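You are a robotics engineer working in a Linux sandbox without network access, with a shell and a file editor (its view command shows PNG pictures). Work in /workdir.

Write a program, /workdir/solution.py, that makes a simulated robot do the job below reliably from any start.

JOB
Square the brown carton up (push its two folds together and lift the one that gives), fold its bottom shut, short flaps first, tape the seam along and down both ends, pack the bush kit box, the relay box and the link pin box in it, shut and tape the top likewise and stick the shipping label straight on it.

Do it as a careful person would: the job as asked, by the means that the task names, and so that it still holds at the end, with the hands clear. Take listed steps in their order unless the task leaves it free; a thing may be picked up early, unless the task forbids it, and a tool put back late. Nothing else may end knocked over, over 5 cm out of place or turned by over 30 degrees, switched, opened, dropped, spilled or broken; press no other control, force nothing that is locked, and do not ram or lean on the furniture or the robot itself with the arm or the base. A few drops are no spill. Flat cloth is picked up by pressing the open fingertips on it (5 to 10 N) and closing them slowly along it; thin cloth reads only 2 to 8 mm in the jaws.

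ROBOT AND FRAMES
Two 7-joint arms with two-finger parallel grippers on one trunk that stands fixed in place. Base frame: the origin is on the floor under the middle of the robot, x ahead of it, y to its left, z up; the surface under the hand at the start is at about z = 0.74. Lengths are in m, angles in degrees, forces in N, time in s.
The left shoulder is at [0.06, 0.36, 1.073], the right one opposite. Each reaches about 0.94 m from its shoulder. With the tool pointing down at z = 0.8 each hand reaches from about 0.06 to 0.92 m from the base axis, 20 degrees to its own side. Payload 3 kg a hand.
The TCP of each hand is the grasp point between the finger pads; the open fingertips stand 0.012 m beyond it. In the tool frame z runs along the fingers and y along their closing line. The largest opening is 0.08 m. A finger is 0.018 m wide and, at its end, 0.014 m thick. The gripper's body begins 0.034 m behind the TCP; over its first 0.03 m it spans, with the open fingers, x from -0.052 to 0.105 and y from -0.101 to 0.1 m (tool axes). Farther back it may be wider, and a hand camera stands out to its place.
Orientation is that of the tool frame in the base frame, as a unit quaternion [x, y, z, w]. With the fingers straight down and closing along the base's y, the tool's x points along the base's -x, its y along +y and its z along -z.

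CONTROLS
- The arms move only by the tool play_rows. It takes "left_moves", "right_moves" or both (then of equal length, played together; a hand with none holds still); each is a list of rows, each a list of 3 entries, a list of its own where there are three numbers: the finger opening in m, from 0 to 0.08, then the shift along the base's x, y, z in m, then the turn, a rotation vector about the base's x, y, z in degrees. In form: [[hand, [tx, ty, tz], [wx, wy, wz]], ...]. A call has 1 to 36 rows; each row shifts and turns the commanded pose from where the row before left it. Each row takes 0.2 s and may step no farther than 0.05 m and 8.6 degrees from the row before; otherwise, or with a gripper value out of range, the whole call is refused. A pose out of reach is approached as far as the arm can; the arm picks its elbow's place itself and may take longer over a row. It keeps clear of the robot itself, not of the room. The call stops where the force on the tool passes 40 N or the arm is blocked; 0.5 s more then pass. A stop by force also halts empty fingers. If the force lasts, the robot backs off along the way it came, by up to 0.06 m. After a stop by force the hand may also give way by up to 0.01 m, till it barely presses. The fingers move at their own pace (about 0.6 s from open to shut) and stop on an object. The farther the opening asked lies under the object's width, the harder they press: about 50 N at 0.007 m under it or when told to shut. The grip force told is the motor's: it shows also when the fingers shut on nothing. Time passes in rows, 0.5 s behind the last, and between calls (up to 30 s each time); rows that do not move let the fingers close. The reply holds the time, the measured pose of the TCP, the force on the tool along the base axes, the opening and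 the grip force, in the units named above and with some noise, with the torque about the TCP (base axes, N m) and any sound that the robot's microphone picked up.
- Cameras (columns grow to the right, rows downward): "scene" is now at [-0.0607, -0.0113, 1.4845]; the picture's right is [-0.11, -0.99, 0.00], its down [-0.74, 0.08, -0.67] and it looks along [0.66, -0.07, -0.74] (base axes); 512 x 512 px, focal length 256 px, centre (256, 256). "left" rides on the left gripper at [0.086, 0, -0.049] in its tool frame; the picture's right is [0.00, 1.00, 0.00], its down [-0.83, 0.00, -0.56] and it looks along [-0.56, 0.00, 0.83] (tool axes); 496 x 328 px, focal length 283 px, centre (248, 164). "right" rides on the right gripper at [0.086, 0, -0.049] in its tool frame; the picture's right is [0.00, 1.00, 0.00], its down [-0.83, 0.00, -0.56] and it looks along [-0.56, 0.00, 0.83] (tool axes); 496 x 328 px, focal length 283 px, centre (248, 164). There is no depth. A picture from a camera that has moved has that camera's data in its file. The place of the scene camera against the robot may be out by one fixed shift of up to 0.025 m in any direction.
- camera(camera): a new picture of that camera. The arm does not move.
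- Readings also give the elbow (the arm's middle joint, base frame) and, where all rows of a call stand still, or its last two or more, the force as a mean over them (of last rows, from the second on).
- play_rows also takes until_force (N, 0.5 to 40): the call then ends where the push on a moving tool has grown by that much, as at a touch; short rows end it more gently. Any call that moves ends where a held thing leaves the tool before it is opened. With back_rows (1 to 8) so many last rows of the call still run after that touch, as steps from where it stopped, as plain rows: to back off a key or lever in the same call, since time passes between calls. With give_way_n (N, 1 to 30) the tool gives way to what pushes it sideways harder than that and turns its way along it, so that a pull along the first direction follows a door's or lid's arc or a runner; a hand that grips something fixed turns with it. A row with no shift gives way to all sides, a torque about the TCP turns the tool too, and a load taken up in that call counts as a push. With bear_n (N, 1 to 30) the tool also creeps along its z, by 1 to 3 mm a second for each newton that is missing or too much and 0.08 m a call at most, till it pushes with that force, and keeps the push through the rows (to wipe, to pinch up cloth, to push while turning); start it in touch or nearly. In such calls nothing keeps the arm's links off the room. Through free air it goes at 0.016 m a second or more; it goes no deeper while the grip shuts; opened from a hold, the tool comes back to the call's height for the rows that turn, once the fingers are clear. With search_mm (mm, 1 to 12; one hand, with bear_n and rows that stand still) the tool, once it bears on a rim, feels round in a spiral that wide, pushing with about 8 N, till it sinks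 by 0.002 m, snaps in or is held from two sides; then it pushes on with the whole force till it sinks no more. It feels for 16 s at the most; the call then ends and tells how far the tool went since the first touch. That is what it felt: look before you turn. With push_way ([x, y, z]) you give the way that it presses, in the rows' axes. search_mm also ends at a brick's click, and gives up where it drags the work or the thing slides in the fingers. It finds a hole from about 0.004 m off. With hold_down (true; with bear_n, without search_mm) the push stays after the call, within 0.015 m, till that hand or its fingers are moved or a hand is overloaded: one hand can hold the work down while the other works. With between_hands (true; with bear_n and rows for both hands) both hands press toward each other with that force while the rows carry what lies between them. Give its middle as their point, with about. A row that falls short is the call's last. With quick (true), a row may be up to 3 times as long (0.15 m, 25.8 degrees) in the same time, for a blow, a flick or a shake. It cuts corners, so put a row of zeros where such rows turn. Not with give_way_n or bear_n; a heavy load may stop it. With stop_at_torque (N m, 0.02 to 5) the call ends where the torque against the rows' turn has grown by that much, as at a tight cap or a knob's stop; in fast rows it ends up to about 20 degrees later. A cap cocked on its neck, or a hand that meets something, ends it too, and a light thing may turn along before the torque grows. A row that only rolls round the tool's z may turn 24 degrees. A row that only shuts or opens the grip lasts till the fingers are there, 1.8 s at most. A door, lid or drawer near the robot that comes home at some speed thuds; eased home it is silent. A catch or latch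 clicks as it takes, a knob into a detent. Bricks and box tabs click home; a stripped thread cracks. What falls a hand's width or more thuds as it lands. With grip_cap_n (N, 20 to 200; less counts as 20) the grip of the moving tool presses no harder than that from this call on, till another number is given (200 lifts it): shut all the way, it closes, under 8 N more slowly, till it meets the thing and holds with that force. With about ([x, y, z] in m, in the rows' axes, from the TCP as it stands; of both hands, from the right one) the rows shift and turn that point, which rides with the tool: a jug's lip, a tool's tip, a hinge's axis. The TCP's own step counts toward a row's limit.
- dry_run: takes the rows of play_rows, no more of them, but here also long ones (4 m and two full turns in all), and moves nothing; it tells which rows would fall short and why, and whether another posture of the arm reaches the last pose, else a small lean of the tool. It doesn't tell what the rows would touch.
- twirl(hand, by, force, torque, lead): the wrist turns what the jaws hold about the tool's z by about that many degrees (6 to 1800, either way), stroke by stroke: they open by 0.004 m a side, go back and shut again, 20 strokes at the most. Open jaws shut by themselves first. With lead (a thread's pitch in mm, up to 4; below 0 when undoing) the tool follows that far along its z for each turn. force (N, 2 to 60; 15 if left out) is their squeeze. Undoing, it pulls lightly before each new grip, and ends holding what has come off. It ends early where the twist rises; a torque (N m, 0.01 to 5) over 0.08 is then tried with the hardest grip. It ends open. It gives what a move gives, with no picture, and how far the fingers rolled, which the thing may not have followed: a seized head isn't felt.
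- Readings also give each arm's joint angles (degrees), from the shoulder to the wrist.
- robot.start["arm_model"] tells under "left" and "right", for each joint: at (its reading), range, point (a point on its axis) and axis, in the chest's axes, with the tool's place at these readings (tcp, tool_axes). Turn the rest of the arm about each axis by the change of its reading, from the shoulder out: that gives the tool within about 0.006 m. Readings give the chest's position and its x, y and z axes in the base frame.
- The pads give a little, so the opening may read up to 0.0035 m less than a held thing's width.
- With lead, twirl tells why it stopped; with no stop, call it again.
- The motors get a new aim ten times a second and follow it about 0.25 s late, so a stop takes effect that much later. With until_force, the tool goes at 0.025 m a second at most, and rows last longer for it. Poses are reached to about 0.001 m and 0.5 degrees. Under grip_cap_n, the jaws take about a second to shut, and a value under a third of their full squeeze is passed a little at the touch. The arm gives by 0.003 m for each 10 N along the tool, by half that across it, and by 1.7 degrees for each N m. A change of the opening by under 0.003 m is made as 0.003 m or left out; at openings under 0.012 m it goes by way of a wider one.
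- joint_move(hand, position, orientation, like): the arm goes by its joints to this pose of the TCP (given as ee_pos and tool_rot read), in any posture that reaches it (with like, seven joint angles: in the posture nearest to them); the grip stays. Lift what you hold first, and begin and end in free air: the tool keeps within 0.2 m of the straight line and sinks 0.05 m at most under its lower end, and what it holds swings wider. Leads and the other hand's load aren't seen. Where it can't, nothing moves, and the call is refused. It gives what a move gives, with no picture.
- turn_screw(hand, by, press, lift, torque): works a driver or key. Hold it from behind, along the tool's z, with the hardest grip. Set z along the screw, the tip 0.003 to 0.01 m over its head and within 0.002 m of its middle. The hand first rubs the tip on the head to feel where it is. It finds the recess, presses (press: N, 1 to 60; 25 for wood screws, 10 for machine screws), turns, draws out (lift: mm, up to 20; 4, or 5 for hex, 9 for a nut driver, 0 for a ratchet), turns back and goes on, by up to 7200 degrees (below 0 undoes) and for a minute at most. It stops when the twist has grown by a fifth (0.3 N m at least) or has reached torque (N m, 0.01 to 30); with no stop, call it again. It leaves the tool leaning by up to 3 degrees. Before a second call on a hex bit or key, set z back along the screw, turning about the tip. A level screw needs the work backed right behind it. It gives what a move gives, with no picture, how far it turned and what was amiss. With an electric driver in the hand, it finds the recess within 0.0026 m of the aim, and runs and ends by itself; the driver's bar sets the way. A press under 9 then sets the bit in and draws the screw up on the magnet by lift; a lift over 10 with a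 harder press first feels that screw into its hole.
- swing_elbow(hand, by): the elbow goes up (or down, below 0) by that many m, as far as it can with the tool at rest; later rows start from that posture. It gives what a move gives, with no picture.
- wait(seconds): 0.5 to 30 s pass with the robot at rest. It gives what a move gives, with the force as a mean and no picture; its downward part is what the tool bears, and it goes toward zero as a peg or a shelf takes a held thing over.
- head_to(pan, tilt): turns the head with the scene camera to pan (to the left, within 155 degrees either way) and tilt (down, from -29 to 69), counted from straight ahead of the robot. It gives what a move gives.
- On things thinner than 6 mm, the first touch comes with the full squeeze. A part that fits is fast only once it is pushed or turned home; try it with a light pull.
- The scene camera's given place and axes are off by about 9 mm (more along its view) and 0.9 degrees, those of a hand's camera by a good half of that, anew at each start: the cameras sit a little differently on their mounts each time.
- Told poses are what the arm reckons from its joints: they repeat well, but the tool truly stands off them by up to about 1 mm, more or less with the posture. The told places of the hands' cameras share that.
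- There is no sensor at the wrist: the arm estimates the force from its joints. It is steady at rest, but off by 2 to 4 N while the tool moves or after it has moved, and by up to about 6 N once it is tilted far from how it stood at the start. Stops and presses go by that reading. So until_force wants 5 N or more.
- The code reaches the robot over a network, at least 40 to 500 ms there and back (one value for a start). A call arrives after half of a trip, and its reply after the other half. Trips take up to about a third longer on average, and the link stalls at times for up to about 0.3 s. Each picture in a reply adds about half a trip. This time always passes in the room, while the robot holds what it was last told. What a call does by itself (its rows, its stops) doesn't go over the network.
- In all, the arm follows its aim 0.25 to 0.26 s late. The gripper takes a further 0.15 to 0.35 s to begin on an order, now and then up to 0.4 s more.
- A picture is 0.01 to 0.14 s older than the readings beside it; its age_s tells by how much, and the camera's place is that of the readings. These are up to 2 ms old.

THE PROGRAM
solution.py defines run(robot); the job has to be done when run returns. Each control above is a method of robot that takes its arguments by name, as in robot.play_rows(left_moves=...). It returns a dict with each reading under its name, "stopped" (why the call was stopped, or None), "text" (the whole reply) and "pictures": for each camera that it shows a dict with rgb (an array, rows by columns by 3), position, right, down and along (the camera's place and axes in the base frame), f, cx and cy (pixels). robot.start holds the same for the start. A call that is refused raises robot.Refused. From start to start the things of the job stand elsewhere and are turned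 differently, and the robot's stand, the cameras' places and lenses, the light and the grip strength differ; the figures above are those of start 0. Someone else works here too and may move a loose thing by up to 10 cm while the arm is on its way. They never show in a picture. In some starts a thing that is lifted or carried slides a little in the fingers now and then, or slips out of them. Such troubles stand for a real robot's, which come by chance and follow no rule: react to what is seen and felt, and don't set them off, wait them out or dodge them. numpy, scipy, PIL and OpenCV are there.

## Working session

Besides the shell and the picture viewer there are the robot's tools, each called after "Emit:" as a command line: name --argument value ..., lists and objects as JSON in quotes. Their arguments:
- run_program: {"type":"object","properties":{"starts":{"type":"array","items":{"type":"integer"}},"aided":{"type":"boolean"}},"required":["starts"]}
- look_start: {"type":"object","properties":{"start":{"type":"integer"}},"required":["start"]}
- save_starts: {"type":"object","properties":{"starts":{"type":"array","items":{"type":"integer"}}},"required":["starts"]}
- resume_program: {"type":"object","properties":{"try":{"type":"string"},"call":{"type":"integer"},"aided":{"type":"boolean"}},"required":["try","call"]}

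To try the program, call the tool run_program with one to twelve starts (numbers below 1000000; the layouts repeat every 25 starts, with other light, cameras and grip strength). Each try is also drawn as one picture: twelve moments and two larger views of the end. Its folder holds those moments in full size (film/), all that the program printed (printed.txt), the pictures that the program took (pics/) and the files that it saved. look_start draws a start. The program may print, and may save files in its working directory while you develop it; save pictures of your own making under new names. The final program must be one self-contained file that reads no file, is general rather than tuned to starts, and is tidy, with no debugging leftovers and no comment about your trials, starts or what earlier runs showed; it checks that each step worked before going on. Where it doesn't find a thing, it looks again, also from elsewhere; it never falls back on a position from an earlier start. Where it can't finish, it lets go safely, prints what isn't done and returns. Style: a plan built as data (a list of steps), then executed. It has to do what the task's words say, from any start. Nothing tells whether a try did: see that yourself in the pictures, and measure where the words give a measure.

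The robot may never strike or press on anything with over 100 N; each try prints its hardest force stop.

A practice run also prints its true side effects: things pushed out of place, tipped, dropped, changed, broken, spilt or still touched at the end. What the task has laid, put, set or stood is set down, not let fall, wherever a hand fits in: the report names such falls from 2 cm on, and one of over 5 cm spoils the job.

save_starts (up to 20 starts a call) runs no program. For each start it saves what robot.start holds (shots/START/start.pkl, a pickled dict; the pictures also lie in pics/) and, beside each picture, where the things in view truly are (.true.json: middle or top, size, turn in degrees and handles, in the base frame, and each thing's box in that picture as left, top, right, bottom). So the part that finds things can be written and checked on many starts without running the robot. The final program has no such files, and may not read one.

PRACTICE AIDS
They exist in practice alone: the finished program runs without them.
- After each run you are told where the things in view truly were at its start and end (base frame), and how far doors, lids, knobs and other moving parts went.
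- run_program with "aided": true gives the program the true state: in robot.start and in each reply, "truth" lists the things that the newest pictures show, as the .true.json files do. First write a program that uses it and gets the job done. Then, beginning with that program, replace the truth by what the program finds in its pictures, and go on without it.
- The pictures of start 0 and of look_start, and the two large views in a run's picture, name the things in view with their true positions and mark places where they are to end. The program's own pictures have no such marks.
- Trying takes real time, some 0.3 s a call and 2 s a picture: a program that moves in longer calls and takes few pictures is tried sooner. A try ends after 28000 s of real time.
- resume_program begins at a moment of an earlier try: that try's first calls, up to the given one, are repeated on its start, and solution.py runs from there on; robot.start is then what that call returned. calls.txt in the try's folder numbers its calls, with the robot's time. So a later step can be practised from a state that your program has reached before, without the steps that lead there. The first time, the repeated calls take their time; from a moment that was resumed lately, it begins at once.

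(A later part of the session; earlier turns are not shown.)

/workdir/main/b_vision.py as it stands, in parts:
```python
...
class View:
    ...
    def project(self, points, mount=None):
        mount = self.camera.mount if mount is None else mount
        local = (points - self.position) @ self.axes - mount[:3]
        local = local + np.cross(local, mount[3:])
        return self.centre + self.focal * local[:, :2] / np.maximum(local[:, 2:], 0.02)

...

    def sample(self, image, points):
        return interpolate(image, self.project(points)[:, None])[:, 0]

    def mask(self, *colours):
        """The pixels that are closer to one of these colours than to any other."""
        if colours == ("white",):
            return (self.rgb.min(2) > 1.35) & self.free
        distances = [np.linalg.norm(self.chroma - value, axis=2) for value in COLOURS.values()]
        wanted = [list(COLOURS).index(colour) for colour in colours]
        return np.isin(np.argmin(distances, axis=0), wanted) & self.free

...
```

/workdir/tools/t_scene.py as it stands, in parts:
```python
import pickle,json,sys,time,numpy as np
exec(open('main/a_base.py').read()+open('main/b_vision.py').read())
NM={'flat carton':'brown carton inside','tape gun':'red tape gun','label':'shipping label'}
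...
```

```bash
cd /workdir && cat src/lib0.py && for i in 10 17 18; do echo "#### ex$i"; cat src/ex$i.py; done
```

```text
import numpy as np, time
from scipy.spatial.transform import Rotation as Rot
from PIL import Image
_f=open('log.txt','w',buffering=1)
def print(*a): _f.write(' '.join(str(x) for x in a)+'\n')
def A(*a): return np.array(a[0] if len(a)==1 else a,float)
def unit(v): v=A(v); return v/np.linalg.norm(v)
def frame(z,y):
    z=unit(z); y=A(y); y=unit(y-z*(y@z)); return np.column_stack([np.cross(y,z),y,z])
def rot(axis,deg): return Rot.from_rotvec(unit(axis)*np.radians(deg)).as_matrix()
DOWN=frame([0,0,-1],[0,1,0])
CAMP=A(0.086,0,-0.049); CAMR=np.column_stack([[0,1,0],[-0.8271,0,-0.562],[-0.562,0,0.8271]])
class Bot:
    def __init__(s,robot):
        s.ramp=False; s.strict=True; s.r=robot; s.last=robot.start; s.truth={}
        s.grip={h:0.0 if robot.start[h+'_grasp_force']>10 else min(0.08,round(robot.start[h+'_grip_width'],3)) for h in('left','right')}
        s.note(robot.start); s.cmd={h:s.pose(h) for h in('left','right')}
    def note(s,rep):
        s.last={**s.last,**rep}
        for t in (rep.get('truth') or []) if not isinstance(rep.get('truth'),dict) else rep['truth']['things']: s.truth[t['name']]=t
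        return rep
    def pose(s,h): return A(s.last[h+'_ee_pos']),Rot.from_quat(s.last[h+'_tool_rot']).as_matrix()
    def force(s,h): return A(s.last[h+'_wrist_force'])
    def rows(s,h,way,step=0.04,turn=8,n=None):
        p,R=s.cmd[h]; out=[]
        for w in way:
            q=p if w[0] is None else A(w[0]); Q=R if w[1] is None else w[1]
            g0=s.grip[h]; g=g0 if len(w)<3 or w[2] is None else w[2]; s.grip[h]=g
            rv=Rot.from_matrix(Q@R.T).as_rotvec(degrees=True)
            k=max(1,int(np.ceil(np.linalg.norm(q-p)/step)),int(np.ceil(np.linalg.norm(rv)/turn))) if n is None else n
            out+=[[float(g0+(g-g0)*(i+1)/k if s.ramp else g),((q-p)/k).tolist(),(rv/k).tolist()] for i in range(k)]
            p,R=q,Q
        s.cmd[h]=(p,R)
        return out
    def play(s,rows,**kw):
        n=max(len(v) for v in rows.values())
        for h in rows: rows[h]=rows[h]+[[rows[h][-1][0],[0,0,0],[0,0,0]]]*(n-len(rows[h]))
        for i in range(0,n,36):
            rep=s.note(s.r.play_rows(**{h+'_moves':v[i:i+36] for h,v in rows.items()},**kw))
            far=[k for k in rep if 'out of reach' in k]
            if far:
                print('FAR',far[0][:5],rep[far[0]])
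                if s.strict: raise SystemExit
            snd=[l for l in rep['text'].split('\n') if 'sound' in l or 'heard' in l]
            if snd: print('SOUND',snd)
            if rep['stopped'] or far or any(k in kw for k in('bear_n','give_way_n')):
                for h in (('left','right') if rep['stopped'] and 'limit' in rep['stopped'] else rows): s.cmd[h]=s.pose(h)
            if rep['stopped']: print('STOP',rep['stopped'][:130]); break
        return rep
    def go(s,h,*way,step=0.04,turn=8,n=None,**kw): return s.play({h:s.rows(h,way,step,turn,n)},**kw)
    def both(s,l,r,step=0.04,turn=8,n=None,**kw): return s.play({'left':s.rows('left',l,step,turn,n),'right':s.rows('right',r,step,turn,n)},**kw)
    def cam(s,c,name=None):
        rep=s.note(s.r.camera(camera=c)); p=rep['pictures'][c]
        if name: Image.fromarray(p['rgb']).save(name+'.png')
        return p
    def aim(s,eye,at,up=(0,0,1)):
        al=unit(A(at)-A(eye)); dn=A(up)-al*(al@A(up)); dn=unit(dn); C=np.column_stack([np.cross(dn,al),dn,al])
        R=C@CAMR.T; u,_,vt=np.linalg.svd(R); R=u@vt
        return A(eye)-R@CAMP,R
    def show(s,tag=''):
        print(tag,'t=%.1f'%s.last['clock'],*[f"{h[0]}: p{np.round(s.last[h+'_ee_pos'],4).tolist()} e{np.round((s.pose(h)[0]-s.cmd[h][0])*1000).astype(int).tolist()} F{s.last[h+'_wrist_force']} g{s.last[h+'_grip_width']}/{s.last[h+'_grasp_force']}" for h in('left','right')])
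    def tr(s,cam='scene',name=None,keys=('carton',)):
        s.truth={}; p=s.cam(cam,name)
        o=[]
        for n,t in s.truth.items():
            if any(k in n for k in keys):
                n=n.replace('brown carton','C').replace(' bottom flap','B').replace(' top flap','T')
                o.append(f"{n}={t['now']}" if 'now' in t else f"{n}@{t.get('centre',t.get('top'))},{t.get('yaw')},{t.get('tilt')}")
        print('   ','; '.join(sorted(o))); return p
Z=A(0,0,1)
def dirv(deg): return A(np.cos(np.radians(deg)),np.sin(np.radians(deg)),0)
def status(b,tag,q=False): print(tag,*[f"{h[0]} F{np.round(b.force(h)).astype(int).tolist()}"+(f" e{np.round((b.pose(h)[0]-b.cmd[h][0])*1000).astype(int).tolist()} q{np.round(b.last[h+'_joint angles']).astype(int).tolist()};" if q else '') for h in('left','right')])
#### ex10
u=A(np.cos(np.radians(-97)),np.sin(np.radians(-97)),0); a=np.cross(Z,u)
c=A(0.715,0.066,0.743); K=c+0.11*u-0.008*a
RL0=frame(-Z,np.cross(-Z,-u)); RR0=frame(-Z,np.cross(-Z,u))
def level(th): t=np.radians(th); return np.degrees(np.arctan2(0.15*np.sin(t),0.22+0.15*np.cos(t)))
def poses(th,ph,F,tl,tr,k,off=0):
    t,p=np.radians(th),np.radians(ph); f=-np.cos(p)*u+np.sin(p)*Z; r=np.cos(t-p)*u+np.sin(t-p)*Z
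    Lf=K+0.22*f+off*r; Rf=K+(0.15-off)*r
    dg=unit(Rf-Lf); RL=rot(a,-tl)@RL0; RR=rot(a,tr)@RR0
    return (Lf+RL@A(0.009*k,0,-0.0105*k-0.014*(1-k))+dg*F/1700,RL),(Rf+RR@A(0.009*k,0,-0.0052*k-0.014*(1-k))-dg*F/1700,RR)
def run(robot):
    b=Bot(robot)
    b.note(robot.head_to(pan=0,tilt=42))
    l,r=poses(2,0,-15,0,0,1)
    b.both([(l[0]+Z*0.1,l[1],0.04),l],[(r[0]+Z*0.1,r[1],0.04),r]); b.show('down')
    def st(tag): print(tag,*[f"{h} F {b.force(h)@u:.1f} {b.force(h)[2]:.1f} e {(b.pose(h)[0]-b.cmd[h][0])@u*1000:.1f} {(b.pose(h)[0]-b.cmd[h][0])[2]*1000:.1f};" for h in('left','right')],b.last['left_joint angles'],b.last['right_joint angles'])
    def to(th,ph,F,tl,tr,k=1,off=0,n=4,look=False):
        l,r=poses(th,ph,F,tl,tr,k,off); b.both([l],[r],n=n); st('th %d'%th)
        if look: b.tr(name='s%d'%th,keys=('left wall',))
    to(2,0,28,0,0,n=8); to(6,0,28,0,0); to(12,0,20,0,0); to(25,0,12,0,0); to(40,6,9,3,3); to(55,16,8,8,10)
    to(70,27,7,12,16); to(90,34,7,20,22); to(105,39,7,32,32,look=True); to(120,42,7,48,48,0.7,0.002); to(135,43,8,65,65,0.3,0.004,look=True)
    to(135,43,12,80,80,0,0.006,look=True)
    mid=(b.cmd['left'][0]+b.cmd['right'][0])/2; L,R=b.cmd['left'],b.cmd['right']
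    def carry(Q,to,n=None):
        b.both([(to+Q@(L[0]-mid),Q@L[1])],[(to+Q@(R[0]-mid),Q@R[1])],n=n,turn=6); st('carry')
    top=mid+Z*0.06
    carry(np.eye(3),top)
    L=(L[0],rot(a,-10)@L[1]); R=(R[0],rot(a,10)@R[1])
    carry(rot(-u,45),top+A(0.03,0,0)); b.tr(name='r45',keys=('left wall','brown carton@'))
    carry(rot(-u,90),top+A(0.06,0,0)); b.tr(name='r90')
    carry(rot(-u,90),A(top[0]+0.06,top[1],0.74+0.125+0.008+0.002)); b.tr(name='d')
    for k in range(4):
        b.both([(b.cmd['left'][0]-0.025*u,None)],[(b.cmd['right'][0]+0.025*u,None)],step=0.01); st('rel'); b.tr(name='e%d'%k,keys=('left wall',))
    b.both([(b.cmd['left'][0]+0.2*Z,None)],[(b.cmd['right'][0]+0.2*Z,None)]); b.tr(name='end')
#### ex17
def run(robot):
    b=Bot(robot)
    u=dirv(-86); v=np.cross(Z,u); C=A(0.692,0.0445,0.9175)
    K=('bottom flap','left wall','front top','back top')
    def hand(s,k,a,bb,depth,tilt=15):
        # a,bb: (lateral,height) of the two finger centres from the long flap's hinge
        e=u*s; m=v*k; H=C-e*0.11-m*0.0755+e*depth
        Pa=H+m*a[0]+Z*a[1]; Pb=H+m*bb[0]+Z*bb[1]; L=np.linalg.norm(Pb-Pa); y=(Pb-Pa)/L
        up=np.cross(y,e); up*=np.sign(up[2]+1e-9*(up@m)); t=np.radians(tilt)
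        z=e*np.cos(t)-up*np.sin(t); x=(up*np.cos(t)+e*np.sin(t))*(-k)
        return (Pa+Pb)/2-z*0.006,np.column_stack([x,np.cross(z,x),z]),float(np.clip(L-0.014,0,0.08))
    def to(tag,k,a,bb,depth,look=True,tilt=15,**kw):
        b.both([hand(1,k,a,bb,depth,tilt)],[hand(-1,k,a,bb,depth,tilt)],**{'step':0.008,'turn':4,**kw}); status(b,tag)
        if look: b.tr(name=tag+'_%d'%k,keys=K)
    def B(g,r=0.058): g=np.radians(g); return A(r*np.sin(g)-0.011*np.cos(g),r*np.cos(g)+0.011*np.sin(g))
    D=A(-0.081,0.047); dp=0.024; k=1
    a=A(0.058,0.13); to('up',k,a,a+D,-0.06,False,step=0.04,turn=8)
    a=A(0.058,0.055); to('pre',k,a,a+D,-0.025,False,step=0.03); b.ramp=True
    for h,dd in((0.05,0.012),(0.032,dp),(0.005,dp)):
        a=A(0.058,h); to('s%d'%(h*1000),k,a,a+D,dd,h<0.01)
    for g in(0,20,40,55,65): to('g%d'%g,k,a,B(g),dp,g>10,turn=2)
    to('rel',k,a,B(40),dp,False,turn=2);to('rel',k,a,B(15),dp,False,turn=2)
    a=A(0.058,0.022); to('lift',k,a,B(15),dp)
    to('out',k,a,B(15),-0.05,step=0.02); b.ramp=False
    b.both([(b.cmd['left'][0]+Z*0.15,None)],[(b.cmd['right'][0]+Z*0.15,None)]); b.tr()
    C=A(b.truth['brown carton inside']['top']); C[2]=0.916
    R=frame(-Z,np.cross(-Z,-u))
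    b.both([(C+v*0.0765+Z*0.13,R,0.04)],[(A(0.55,-0.3,1.1),DOWN)])
    b.go('left',(C+v*0.0765+Z*0.055,None)); b.go('left',(None,None,0.0)); b.show('pinch')
    C2=A(0.70,0.06,0.916); way=[]
    for f in np.linspace(0,1,10)[1:]:
        Q=rot(Z,-69*f); way.append((C+(C2-C)*f+Q@v*0.0765+Z*0.056,Q@R))
    b.go('left',*way); status(b,'turned',1); b.go('left',(None,None,0.04)); b.go('left',(b.cmd['left'][0]+Z*0.07,None),(A(0.6,0.25,1.1),None)); b.tr(name='t')
    d=dirv(25); n=dirv(115); be=np.radians(55)
    def pose(s,ang,r):
        m=-n*s
        z=m*np.sin(be)-Z*np.cos(be); x=-m*np.cos(be)-Z*np.sin(be); R=np.column_stack([x,np.cross(z,x),z])
        t=np.radians(ang); e=m*np.sin(t)+Z*np.cos(t); o=-m*np.cos(t)+Z*np.sin(t)
        tip=C2+Z*0.002-m*0.076+e*r+o*0.002
        return tip-z*0.012+x*0.009*np.clip((35-ang)/10,-1,1),R,0.08
    l,r=pose(1,-15,0.06),pose(-1,-15,0.06)
    b.both([(l[0]+Z*0.10+n*0.06,l[1],0.08)],[(r[0]+Z*0.10-n*0.06,r[1],0.08)]);b.both([l],[r]); status(b,'pre',1)
    def to(a1,a2,r,look=True):
        b.both([pose(1,a1,r)],[pose(-1,a2,r)],step=0.01); status(b,'a%d'%a1)
        if look: b.tr(name='a%d'%a1,keys=K)
    for a1,a2,r in((28,0,0.06),(42,25,0.06),(55,50,0.055),(72,72,0.05),(92,92,0.05)): to(a1,a2,r)
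#### ex18
def run(robot):
    b=Bot(robot)
    u=dirv(-86); v=np.cross(Z,u); C=A(0.692,0.0445,0.9175)
    K=('bottom flap','left wall','front top','back top')
    C=A(0.7065,0.0455,0.916); u=dirv(-85.4); v=np.cross(Z,u)
    R=frame(-Z,np.cross(-Z,-u))
    b.both([(C+v*0.0765+Z*0.13,R,0.04)],[(A(0.55,-0.3,1.1),DOWN)])
    b.go('left',(C+v*0.0765+Z*0.055,None)); b.go('left',(None,None,0.0)); b.show('pinch')
    C2=A(0.70,0.06,0.916); way=[]
    for f in np.linspace(0,1,10)[1:]:
        Q=rot(Z,-69*f); way.append((C+(C2-C)*f+Q@v*0.0765+Z*0.056,Q@R))
    b.go('left',*way); status(b,'turned',1); b.go('left',(None,None,0.04)); b.go('left',(b.cmd['left'][0]+Z*0.07,None),(A(0.6,0.25,1.1),None)); b.tr(name='t')
    d=dirv(25); n=dirv(115); be=np.radians(55)
    def pose(s,ang,r):
        m=-n*s
        z=m*np.sin(be)-Z*np.cos(be); x=-m*np.cos(be)-Z*np.sin(be); R=np.column_stack([x,np.cross(z,x),z])
        t=np.radians(ang); e=m*np.sin(t)+Z*np.cos(t); o=-m*np.cos(t)+Z*np.sin(t)
        tip=C2+Z*0.002-m*0.076+e*r+o*0.002
        return tip-z*0.012+x*0.009*np.clip((35-ang)/10,-1,1),R,0.08
    l,r=pose(1,-15,0.06),pose(-1,-15,0.06)
    b.both([(l[0]+Z*0.10+n*0.06,l[1],0.08)],[(r[0]+Z*0.10-n*0.06,r[1],0.08)]);b.both([l],[r]); status(b,'pre',1)
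    def to(a1,a2,r,look=True):
        b.both([pose(1,a1,r)],[pose(-1,a2,r)],step=0.01); status(b,'a%d'%a1)
        if look: b.tr(name='a%d'%a1,keys=K)
    for a1,a2,r in((28,0,0.06),(42,25,0.06),(55,50,0.055),(72,72,0.05),(92,92,0.05)): to(a1,a2,r)
```

```bash
cd /workdir && python - <<'E'
s=open('main/b_vision.py').read()
old=s[s.index("    def sample(self, image, points):"):s.index("    def mask(self")]
new='''    def sample(self, image, points):
        columns, rows = self.project(points).round().astype(int).T
        return image[np.clip(rows, 0, self.size[0] - 1), np.clip(columns, 0, self.size[1] - 1)]

'''
open('main/b_vision.py','w').write(s.replace(old,new))
E
python tools/t_scene.py
```

```text
0 [ 0.59  0.65 -0.67] 0.97 flat MISS | tape  28   0   1 1.0 | labe  10 -11   0 1.0 | rela  21  -1  58 0.0 | bush  17 -14  -3 1.0 | link  26   1  10 0.0 0.8s
1 [ 0.59  0.73 -0.61] 1.0 flat  49 -61   0 1.0 | tape ? 0.9 | labe MISS | rela  12  24 -85 0.0 | bush  14  13  -1 1.0 | link   5  25   6 0.0 0.8s
2 [ 0.58  0.58 -0.82] 1.07 flat  68 -96  -1 0.8 | tape - | labe MISS | rela  61  14 -24 0.0 | bush  52 -23   0 1.0 | link  53   8   1 0.0 0.7s
3 [ 0.54  0.59 -0.73] 0.94 flat  59 -62   0 1.0 | tape  37  30   0 1.0 | labe MISS | rela  26  25 -26 0.0 | bush  14  12   0 1.0 | link  36  24  11 0.0 0.7s
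4 [ 0.54  0.71 -0.62] 1.0 flat  57 -76   1 1.0 | tape - | labe  18  -9   0 1.0 | rela  10   2   5 1.0 | bush  14  -7   0 1.0 | link  21   1   0 1.0 0.7s
5 [ 0.53  0.61 -0.7 ] 1.01 flat  21 -82   1 1.0 | tape   2  10   0 1.0 | labe  -3   2   2 1.0 | rela   5   5  86 0.0 | bush   2   1   0 1.0 | link MISS 0.8s
6 [ 0.55  0.61 -0.76] 1.06 flat  37 -102   0 0.9 | tape  36   6   2 1.0 | labe MISS | rela  33  -1 -16 0.0 | bush  28 -34   1 1.0 | link  45  -5  -8 0.0 0.8s
7 [ 0.59  0.63 -0.72] 1.05 flat  62 -69   2 1.0 | tape  16  20   1 1.0 | labe MISS | rela  13  16 -33 0.0 | bush  29  -5   4 1.0 | link  19  20  -1 0.0 0.7s
8 [ 0.56  0.57 -0.78] 0.91 flat  82 -81   1 1.0 | tape  43  11   0 1.0 | labe MISS | rela  39   5 -86 0.0 | bush  48 -20   1 1.0 | link  48  10   8 0.0 0.7s
9 [ 0.54  0.52 -0.84] 1.2 flat  65 -90   1 1.0 | tape - | labe MISS | rela  24   2  -2 0.0 | bush  44 -39   1 0.9 | link  25   3   3 1.0 0.7s
10 [ 0.54  0.7  -0.64] 1.02 flat  46 -96   1 1.0 | tape  28   0   1 1.0 | labe MISS | rela  20  -2 -81 0.0 | bush  16 -22   1 1.0 | link  30  -5   7 0.0 0.7s
11 [ 0.55  0.72 -0.64] 1.01 flat  51 -56   0 1.0 | tape  35  49   2 0.9 | labe MISS | rela  20  40  82 0.0 | bush  27  18   2 1.0 | link  33  44  11 0.0 0.7s
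12 [ 0.53  0.7  -0.63] 0.98 flat  73 -32   0 1.0 | tape  21  40   1 1.0 | labe MISS | rela  20  43 -81 0.0 | bush  14  18   4 0.9 | link   2  39  10 0.0 0.7s
13 [ 0.57  0.73 -0.6 ] 0.9 flat  67 -76   0 1.0 | tape ? 1.0 | labe MISS | rela  58  22  30 0.0 | bush  64  15  19 0.0 | link  58  20   1 0.0 0.7s
14 [ 0.55  0.72 -0.6 ] 1.0 flat  62 -74   0 1.0 | tape  44  10   0 1.0 | labe MISS | rela  28  11 -67 0.0 | bush  36   2   0 0.0 | link MISS 0.7s
15 [ 0.53  0.73 -0.6 ] 1.02 flat  39 -71   0 1.0 | tape  18  20   1 1.0 | labe MISS | rela   9  18  87 0.0 | bush   0   2   2 1.0 | link   0  18 -20 0.0 0.7s
16 [ 0.54  0.66 -0.65] 0.97 flat  41 -77   0 1.0 | tape ? 1.0 | labe MISS | rela  10   9  17 0.0 | bush   8   5  -7 0.0 | link  12   6  13 0.0 0.7s
17 [ 0.53  0.66 -0.67] 0.86 flat  43 -80   0 0.9 | tape   0   2   0 1.0 | labe MISS | rela   0   5 -67 0.0 | bush   1  -9   0 1.0 | link   0   0   0 1.0 0.7s
18 [ 0.56  0.74 -0.62] 0.99 flat MISS | tape  51  26   1 1.0 | labe MISS | rela  31  19  -7 0.0 | bush  36  -3   7 1.0 | link  53  23   6 0.0 0.6s
19 [ 0.56  0.77 -0.6 ] 0.97 flat  90 -46   0 1.0 | tape - | labe  35   7  -1 1.0 | rela  47  38   6 0.0 | bush  31   6   2 1.0 | link  34  31   0 1.0 0.7s
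20 [ 0.55  0.75 -0.59] 1.05 flat  58 -62   0 1.0 | tape ? 1.0 | labe MISS | rela  38  30  32 0.0 | bush  20   8  -1 1.0 | link  24  28  -2 1.0 0.7s
21 [ 0.56  0.57 -0.76] 1.04 flat  74 -75   0 1.0 | tape  44  15   1 1.0 | labe MISS | rela  33   8 -82 0.0 | bush  32  -5   0 1.0 | link  40   9  -3 0.0 0.7s
22 [ 0.55  0.65 -0.72] 0.97 flat  86 -57   0 1.0 | tape  54  43   1 0.9 | labe MISS | rela  36  28 -86 0.0 | bush  45  -8   4 0.0 | link  38  32  11 0.0 0.7s
23 [ 0.56  0.75 -0.6 ] 0.91 flat  48 -62   1 1.0 | tape ? 1.0 | labe MISS | rela  33  31 -89 0.0 | bush  39  10   0 1.0 | link  39  39   9 0.0 0.7s
24 [ 0.56  0.72 -0.63] 1.01 flat  92 -69   1 1.0 | tape  43  18   2 1.0 | labe MISS | rela  38  15  21 0.0 | bush  48  -9   1 1.0 | link  39  20   5 0.0 0.7s
```

View /workdir/view/a.png

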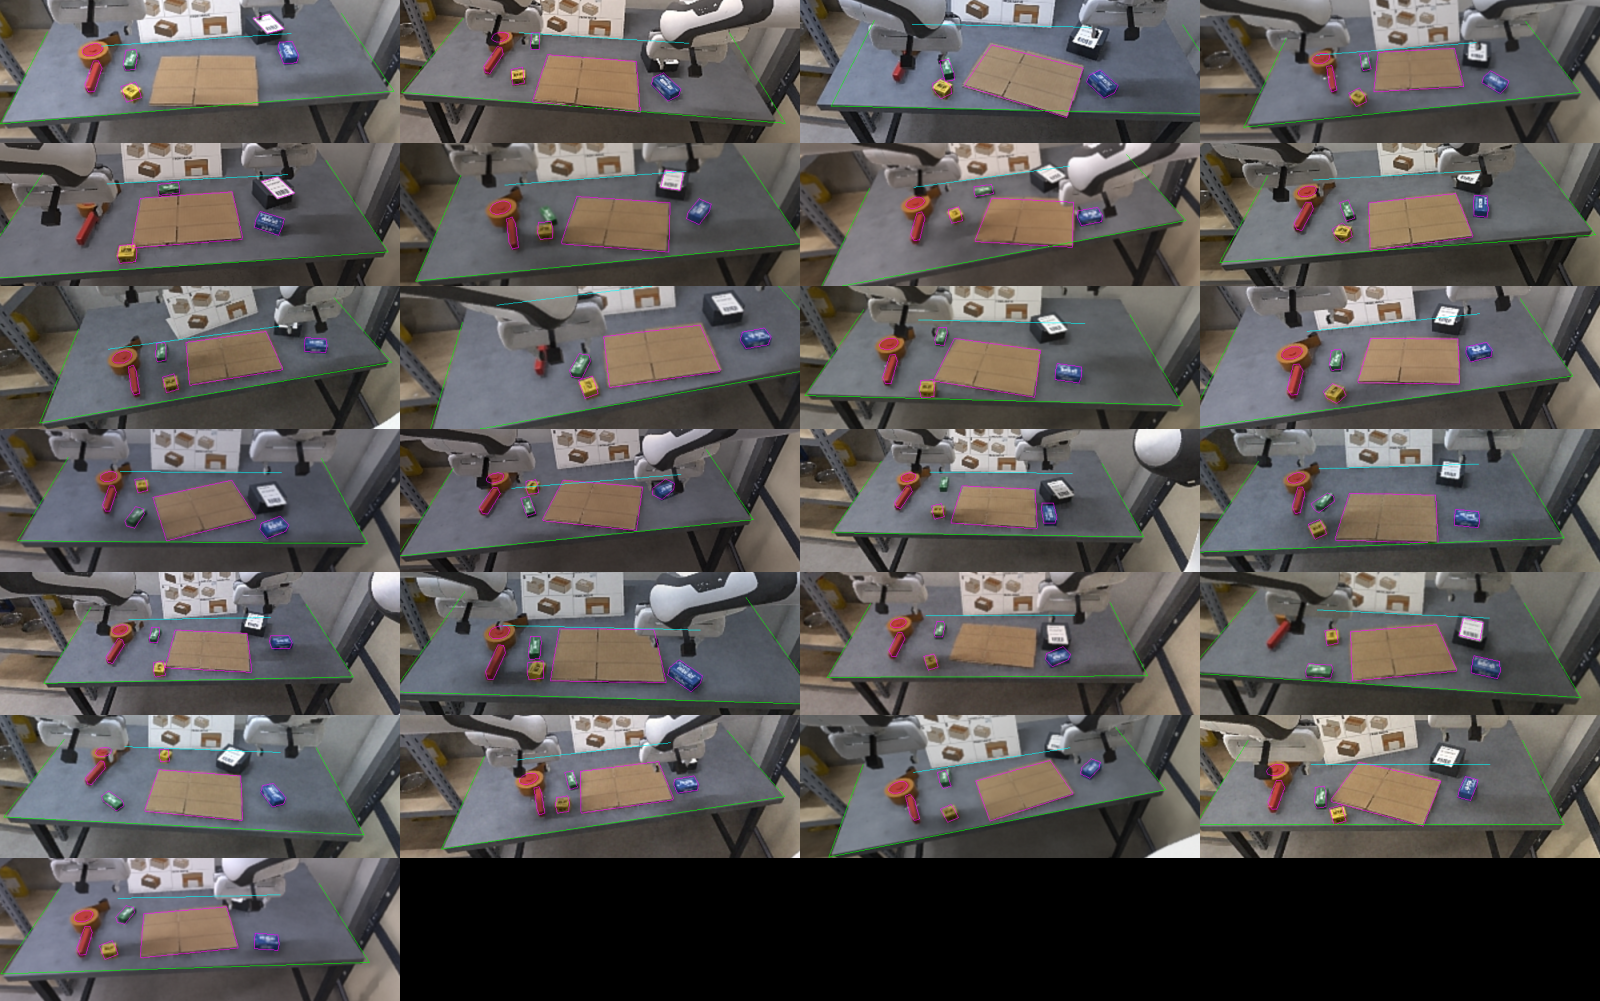

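```bash
cd /workdir && for i in 24 25 26 27 29; do echo "#### ex$i"; cat src/ex$i.py; done
```

```text
#### ex24
def run(robot):
    b=Bot(robot); K={h:Kin(robot.start,h) for h in('left','right')}
    C=A(0.699,0.067,0.9185); d=dirv(25); n=dirv(115); KB=('back bottom','front bottom','tape','inside')
    def hp(yaw,t,h,g):
        R=tool(25+yaw,t,-1); return C+d*0.05+Z*h-R[:,2]*0.012-R[:,0]*0.009,R,g
    p,R,g=hp(0,20,0.075,0.08); jmove(b,'right',p,R,[0,55,48,72,-45,50,25]); status(b,'r',1); b.go('right',(None,None,0.08)); b.ramp=True
    for a in((0,20,0.03,0.08),(0,20,0.015,0.06),(0,20,0.005,0.04),(0,20,-0.002,0.025),(30,25,-0.002,0.025),(55,28,-0.002,0.04),(76,30,-0.002,0.06),(76,45,-0.003,0.06),(72,45,-0.003,0.054)):
        b.go('right',hp(*a),step=0.005,turn=5); status(b,str(a)); b.tr(name='a%d'%a[0],keys=KB+('left wall',))
    status(b,'held',1)
    def to(tag,s,h,psi,look=False,**kw):
        b.go('left',gp(C+d*s+Z*h,d,psi),**{'step':0.005,'turn':3,**kw})
        print(tag,'s%.3f h%.3f psi%d'%(s,h,psi),'Fl d%.1f z%.1f Tn%.2f; Fr d%.1f z%.1f'%(b.force('left')@d,b.force('left')[2],A(b.last['left_ft_torque'])@n,b.force('right')@d,b.force('right')[2]),np.round(b.last['left_joint angles']).astype(int).tolist())
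        if look: b.tr(name=tag,keys=KB)
    p2,R2=gp(C-d*0.16+Z*0.05,d,-10); b.go('left',(p2+n*0.15,R2)); status(b,'a',1)
    to('pre',-0.15,-0.055,-15,step=0.04); to('pre',-0.135,-0.055,-15,True); to('in',-0.120,-0.055,-15,True); to('up',-0.120,-0.004,-15)
    for a in (30,60,90):
        t=np.radians(a); to('c%d'%a,-0.113-0.010*np.cos(t),0.0115*np.sin(t),-15)
    to('t1',-0.09,0.010,-15); to('t2',-0.085,0.010,-15,True)
    b.go('right',(b.cmd['right'][0]+Z*0.02,None),step=0.005); b.tr(name='lift',keys=KB)
    b.go('right',(b.cmd['right'][0]+Z*0.01-n*0.10,tool(105,45,-1)))
    to('t3',-0.03,0.010,0); to('t4',0.03,0.010,15); to('t5',0.08,0.010,35,True)
    R=tool(105,45,-1); tip=C-n*0.045-d*0.02
    b.go('right',(tip+Z*0.03-R[:,2]*0.012,R,0.06)); b.go('right',(tip+Z*0.001-R[:,2]*0.012,R,0.06),step=0.01); status(b,'hold',1)
    to('t6',0.113,0.010,48,True)
    for a in (30,60,90):
        t=np.radians(a); to('c%d'%a,0.113+0.009*np.sin(t),0.010*np.cos(t),48)
    for h in (0.015,0.03,0.05): to('w%d'%(h*1000),0.113+0.007,-h,48,True)
#### ex25
def run(robot):
    b=Bot(robot); K={h:Kin(robot.start,h) for h in('left','right')}
    C=A(0.699,0.067,0.9185); d=dirv(25); n=dirv(115); KB=('back bottom','front bottom','tape','inside')
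    def to(tag,s,h,psi,look=False,**kw):
        b.go('left',gp(C+d*s+Z*h,d,psi),**{'step':0.005,'turn':3,**kw})
        print(tag,'s%.3f h%.3f psi%d'%(s,h,psi),'Fl d%.1f z%.1f Tn%.2f; Fr d%.1f z%.1f'%(b.force('left')@d,b.force('left')[2],A(b.last['left_ft_torque'])@n,b.force('right')@d,b.force('right')[2]),np.round(b.last['left_joint angles']).astype(int).tolist())
        if look: b.tr(name=tag,keys=KB)
    b.cmd['left']=gp(C-d*0.120-Z*0.004,d,-15); b.grip['right']=0.054
    for s,h in((-0.116,0.006),(-0.112,0.013),(-0.108,0.020),(-0.100,0.020),(-0.099,0.016),(-0.099,0.013)): to('c',s,h,-15)
    to('t2',-0.085,0.012,-15,True)
    b.go('right',(b.cmd['right'][0]+Z*0.02,None),step=0.005)
    b.go('right',(b.cmd['right'][0]+Z*0.01-n*0.10,tool(105,45,-1)))
    to('t3',-0.03,0.012,0); to('t4',0.03,0.012,15); to('t5',0.08,0.012,35,True)
    R=tool(105,45,-1); tip=C-n*0.045-d*0.02-R[:,0]*0.009
    b.go('right',(tip+Z*0.03-R[:,2]*0.012,R,0.06)); b.go('right',(tip-Z*0.004-R[:,2]*0.012,R,0.06),step=0.01); status(b,'hold',1)
    to('t6',0.110,0.012,48,True)
    for s,h in((0.117,0.009),(0.121,0.003),(0.121,-0.005)): to('c',s,h,48)
    for h in (0.015,0.03,0.05): to('w%d'%(h*1000),0.121,-h,48,True)
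#### ex26
def run(robot):
    b=Bot(robot)
    C=A(0.699,0.067,0.9185); d=dirv(25); n=dirv(115); KB=('back bottom','front bottom','tape','inside')
    def to(tag,s,h,psi,look=False,**kw):
        b.go('left',gp(C+d*s+Z*h,d,psi),**{'step':0.005,'turn':2,**kw})
        print(tag,'s%.3f h%.3f psi%d'%(s,h,psi),'Fl d%.1f z%.1f Tn%.2f; Fr d%.1f z%.1f'%(b.force('left')@d,b.force('left')[2],A(b.last['left_ft_torque'])@n,b.force('right')@d,b.force('right')[2]),np.round(b.last['left_joint angles']).astype(int).tolist())
        if look: b.tr(name=tag,keys=KB)
    b.cmd['left']=gp(C+d*0.121-Z*0.05,d,48); b.grip['right']=0.06
    to('w',0.121,-0.058,48)
    for psi in (44,41,38,35,32,29,26): to('p%d'%psi,0.121+max(0,40-psi)*0.0004,-0.058,psi)
    to('o',0.14,-0.058,26,True); to('o2',0.16,-0.05,26,True); to('o3',0.16,0.03,26,True)
#### ex27
def run(robot):
    b=Bot(robot)
    C=A(0.699,0.065,0.9185); d=dirv(25); n=dirv(115); KB=('back bottom','front bottom','tape','inside')
    b.grip['left']=0.0; b.grip['right']=0.06
    b.go('right',(b.cmd['right'][0]+Z*0.05,None),(A(0.62,-0.3,1.08),tool(60,20,-1),0.07))
    Gz=rot(Z,-4); pg=A(0.818,0.395,0.769)+Gz@GP; Rg=Gz@DOWN
    p,R=gp(C+Z*0.10,d,0); b.go('left',(p+n*0.05,R)); b.go('left',(pg+Z*0.25,Rg)); status(b,'over',1)
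    b.go('left',(pg+Z*0.02,Rg)); b.go('left',(pg-Z*0.004,Rg),step=0.004,until_force=6); b.show('down')
    b.go('left',(None,None,0.07)); b.go('left',(pg+Z*0.2,None)); b.tr(keys=('gun',))
    c0=C-Z*0.075
    def side(s,c,phi,tilt,press,yaw=0):
        Y=rot(Z,yaw); Qm=Y@rot(n,phi); m=-n*s; t=np.radians(tilt)
        z=m*np.cos(t)-Z*np.sin(t); x=m*np.sin(t)+Z*np.cos(t); R=np.column_stack([x,np.cross(z,x),z])
        tip=-m*(0.0785-press); p=tip-z*0.012-x*0.009*np.clip(tilt/8,-1,1)
        return c+Qm@p,Qm@R,0.07
    def to(tag,c,phi,tilt,press,look=False,yaw=-25,**kw):
        b.both([side(1,c,phi,tilt,press,yaw)],[side(-1,c,phi,tilt,press,yaw)],**{'step':0.02,'turn':6,**kw}); print(tag,'Fn %.1f %.1f Fz %.1f %.1f'%(b.force('left')@n,b.force('right')@n,b.force('left')[2],b.force('right')[2]),np.round(b.last['left_joint angles']).astype(int).tolist(),np.round(b.last['right_joint angles']).astype(int).tolist())
        if look: b.tr(name=tag,keys=('inside','carton@'))
    p,R,_=side(1,c0+Z*0.12,0,35,-0.04); jmove(b,'left',p,R,[0,30,10,100,90,50,60])
    p,R,_=side(-1,c0+Z*0.12,0,35,-0.04); jmove(b,'right',p,R,[8,60,3,52,45,88,64])
    to('pre',c0,0,35,-0.015,yaw=0); to('sq',c0,0,35,0.004,True,step=0.005,yaw=0)
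    to('lift',c0+Z*0.03,0,35,0.004,yaw=0); c1=A(0.70,0.03,0.915); to('yaw',(c0+c1)/2+Z*0.015,0,35,0.004,yaw=-12);to('yaw',c1,0,35,0.004)
    for phi,tilt in((-22,35),(-45,35),(-67,30),(-90,20),(-112,5),(-135,-15),(-157,-32),(-180,-45)): to('r%d'%-phi,c1,phi,tilt,0.004,phi%45==0)
    c2=A(c1[0],c1[1],0.74+0.0755); to('dn',c2+Z*0.004,-180,-45,0.004);to('dn',c2,-180,-45,0.004,True); to('rel',c2,-180,-45,-0.02,True,step=0.005); to('up',c2+Z*0.15,-180,-45,-0.08,True)
#### ex29
def run(robot):
    b=Bot(robot); Y=A(0,1,0); X=A(1,0,0)
    def side(s,c,seam,phi,tilt,press,g=0.07):
        # phi: 0 camera down, 90 toward the robot, 180 up; tilt>0 leans the wrist away from the camera
        m=-Y*s; t=np.radians(tilt); z=m*np.cos(t)-Z*np.sin(t); x=-m*np.sin(t)-Z*np.cos(t); R=np.column_stack([x,np.cross(z,x),z])
        Qm=rot(Z,seam)@rot(Y,phi); p=-m*(0.0785-press)-z*0.012+x*0.009*np.clip(tilt/8,-1,1)
        return c+Qm@p,Qm@R,g
    def to(tag,c,seam,phi,tilt,press,look=False,**kw):
        b.both([side(1,c,seam,phi,tilt,press)],[side(-1,c,seam,phi,tilt,press)],**{'step':0.02,'turn':6,**kw}); print(tag,'Fy %.1f %.1f Fz %.1f %.1f'%(b.force('left')[1],b.force('right')[1],b.force('left')[2],b.force('right')[2]))
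        if look: b.tr(name=tag,keys=('inside','carton@'))
    C=A(0.699,0.065,0.9185); c=C-Z*0.022-dirv(25)*0.045
    p,R,_=side(1,c+Z*0.12,25,0,30,-0.04); jmove(b,'left',p,R,[20,25,-10,115,80,45,-120])
    p,R,_=side(-1,c+Z*0.12,25,0,30,-0.04); jmove(b,'right',p,R,[10,55,5,60,40,80,-110])
    to('pre',c,25,0,12,-0.015); to('sq',c,25,0,12,0.007,True,step=0.005); to('up',c+Z*0.015,25,0,12,0.007)
    c1=A(0.68-0.045,0.03,c[2]); to('y',(c+c1)/2+Z*0.015,12.5,0,12,0.007)
    def roll(c,off,phi0,t0,t1,xc):
        # off: grip point from the carton's middle (x,z) at the start; the carton's half sizes (hx,hz) give the lift
        hx,hz=off[2:]; o=A(off[0],0,off[1])
        for a in range(0,91,15):
            Qm=rot(Y,a); low=hx*np.sin(np.radians(a))+hz*np.cos(np.radians(a))
            mid=A(xc,c[1],0.74+low+0.015); to('r%d'%(phi0+a),mid+Qm@o,0,phi0+a,t0+(t1-t0)*a/90,0.007,a in(0,45,90))
        e=mid+Qm@o-Z*0.015; to('dn',e,0,phi0+90,t1,0.007,step=0.004); to('rel',e,0,phi0+90,t1,-0.008,True,step=0.005); return e
    e=roll(c1,(-0.045,0.0675,0.114,0.0895),0,12,0,0.68)
    c2=A(0.684,0.03,e[2]); to('mv',c2,0,90,0,-0.008); to('sq',c2,0,90,0,0.007,step=0.005)
    e=roll(c2,(0.004,0.045,0.0895,0.114),90,0,-14,0.68)
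    to('up',e+Z*0.2,0,180,-14,-0.08,True)
    for h,y in(('left',0.3),('right',-0.3)): jmove(b,h,A(0.6,y,1.1),DOWN,[10,5,4,115,0,60,15])
    b.tr(name='end',keys=('carton',))
```

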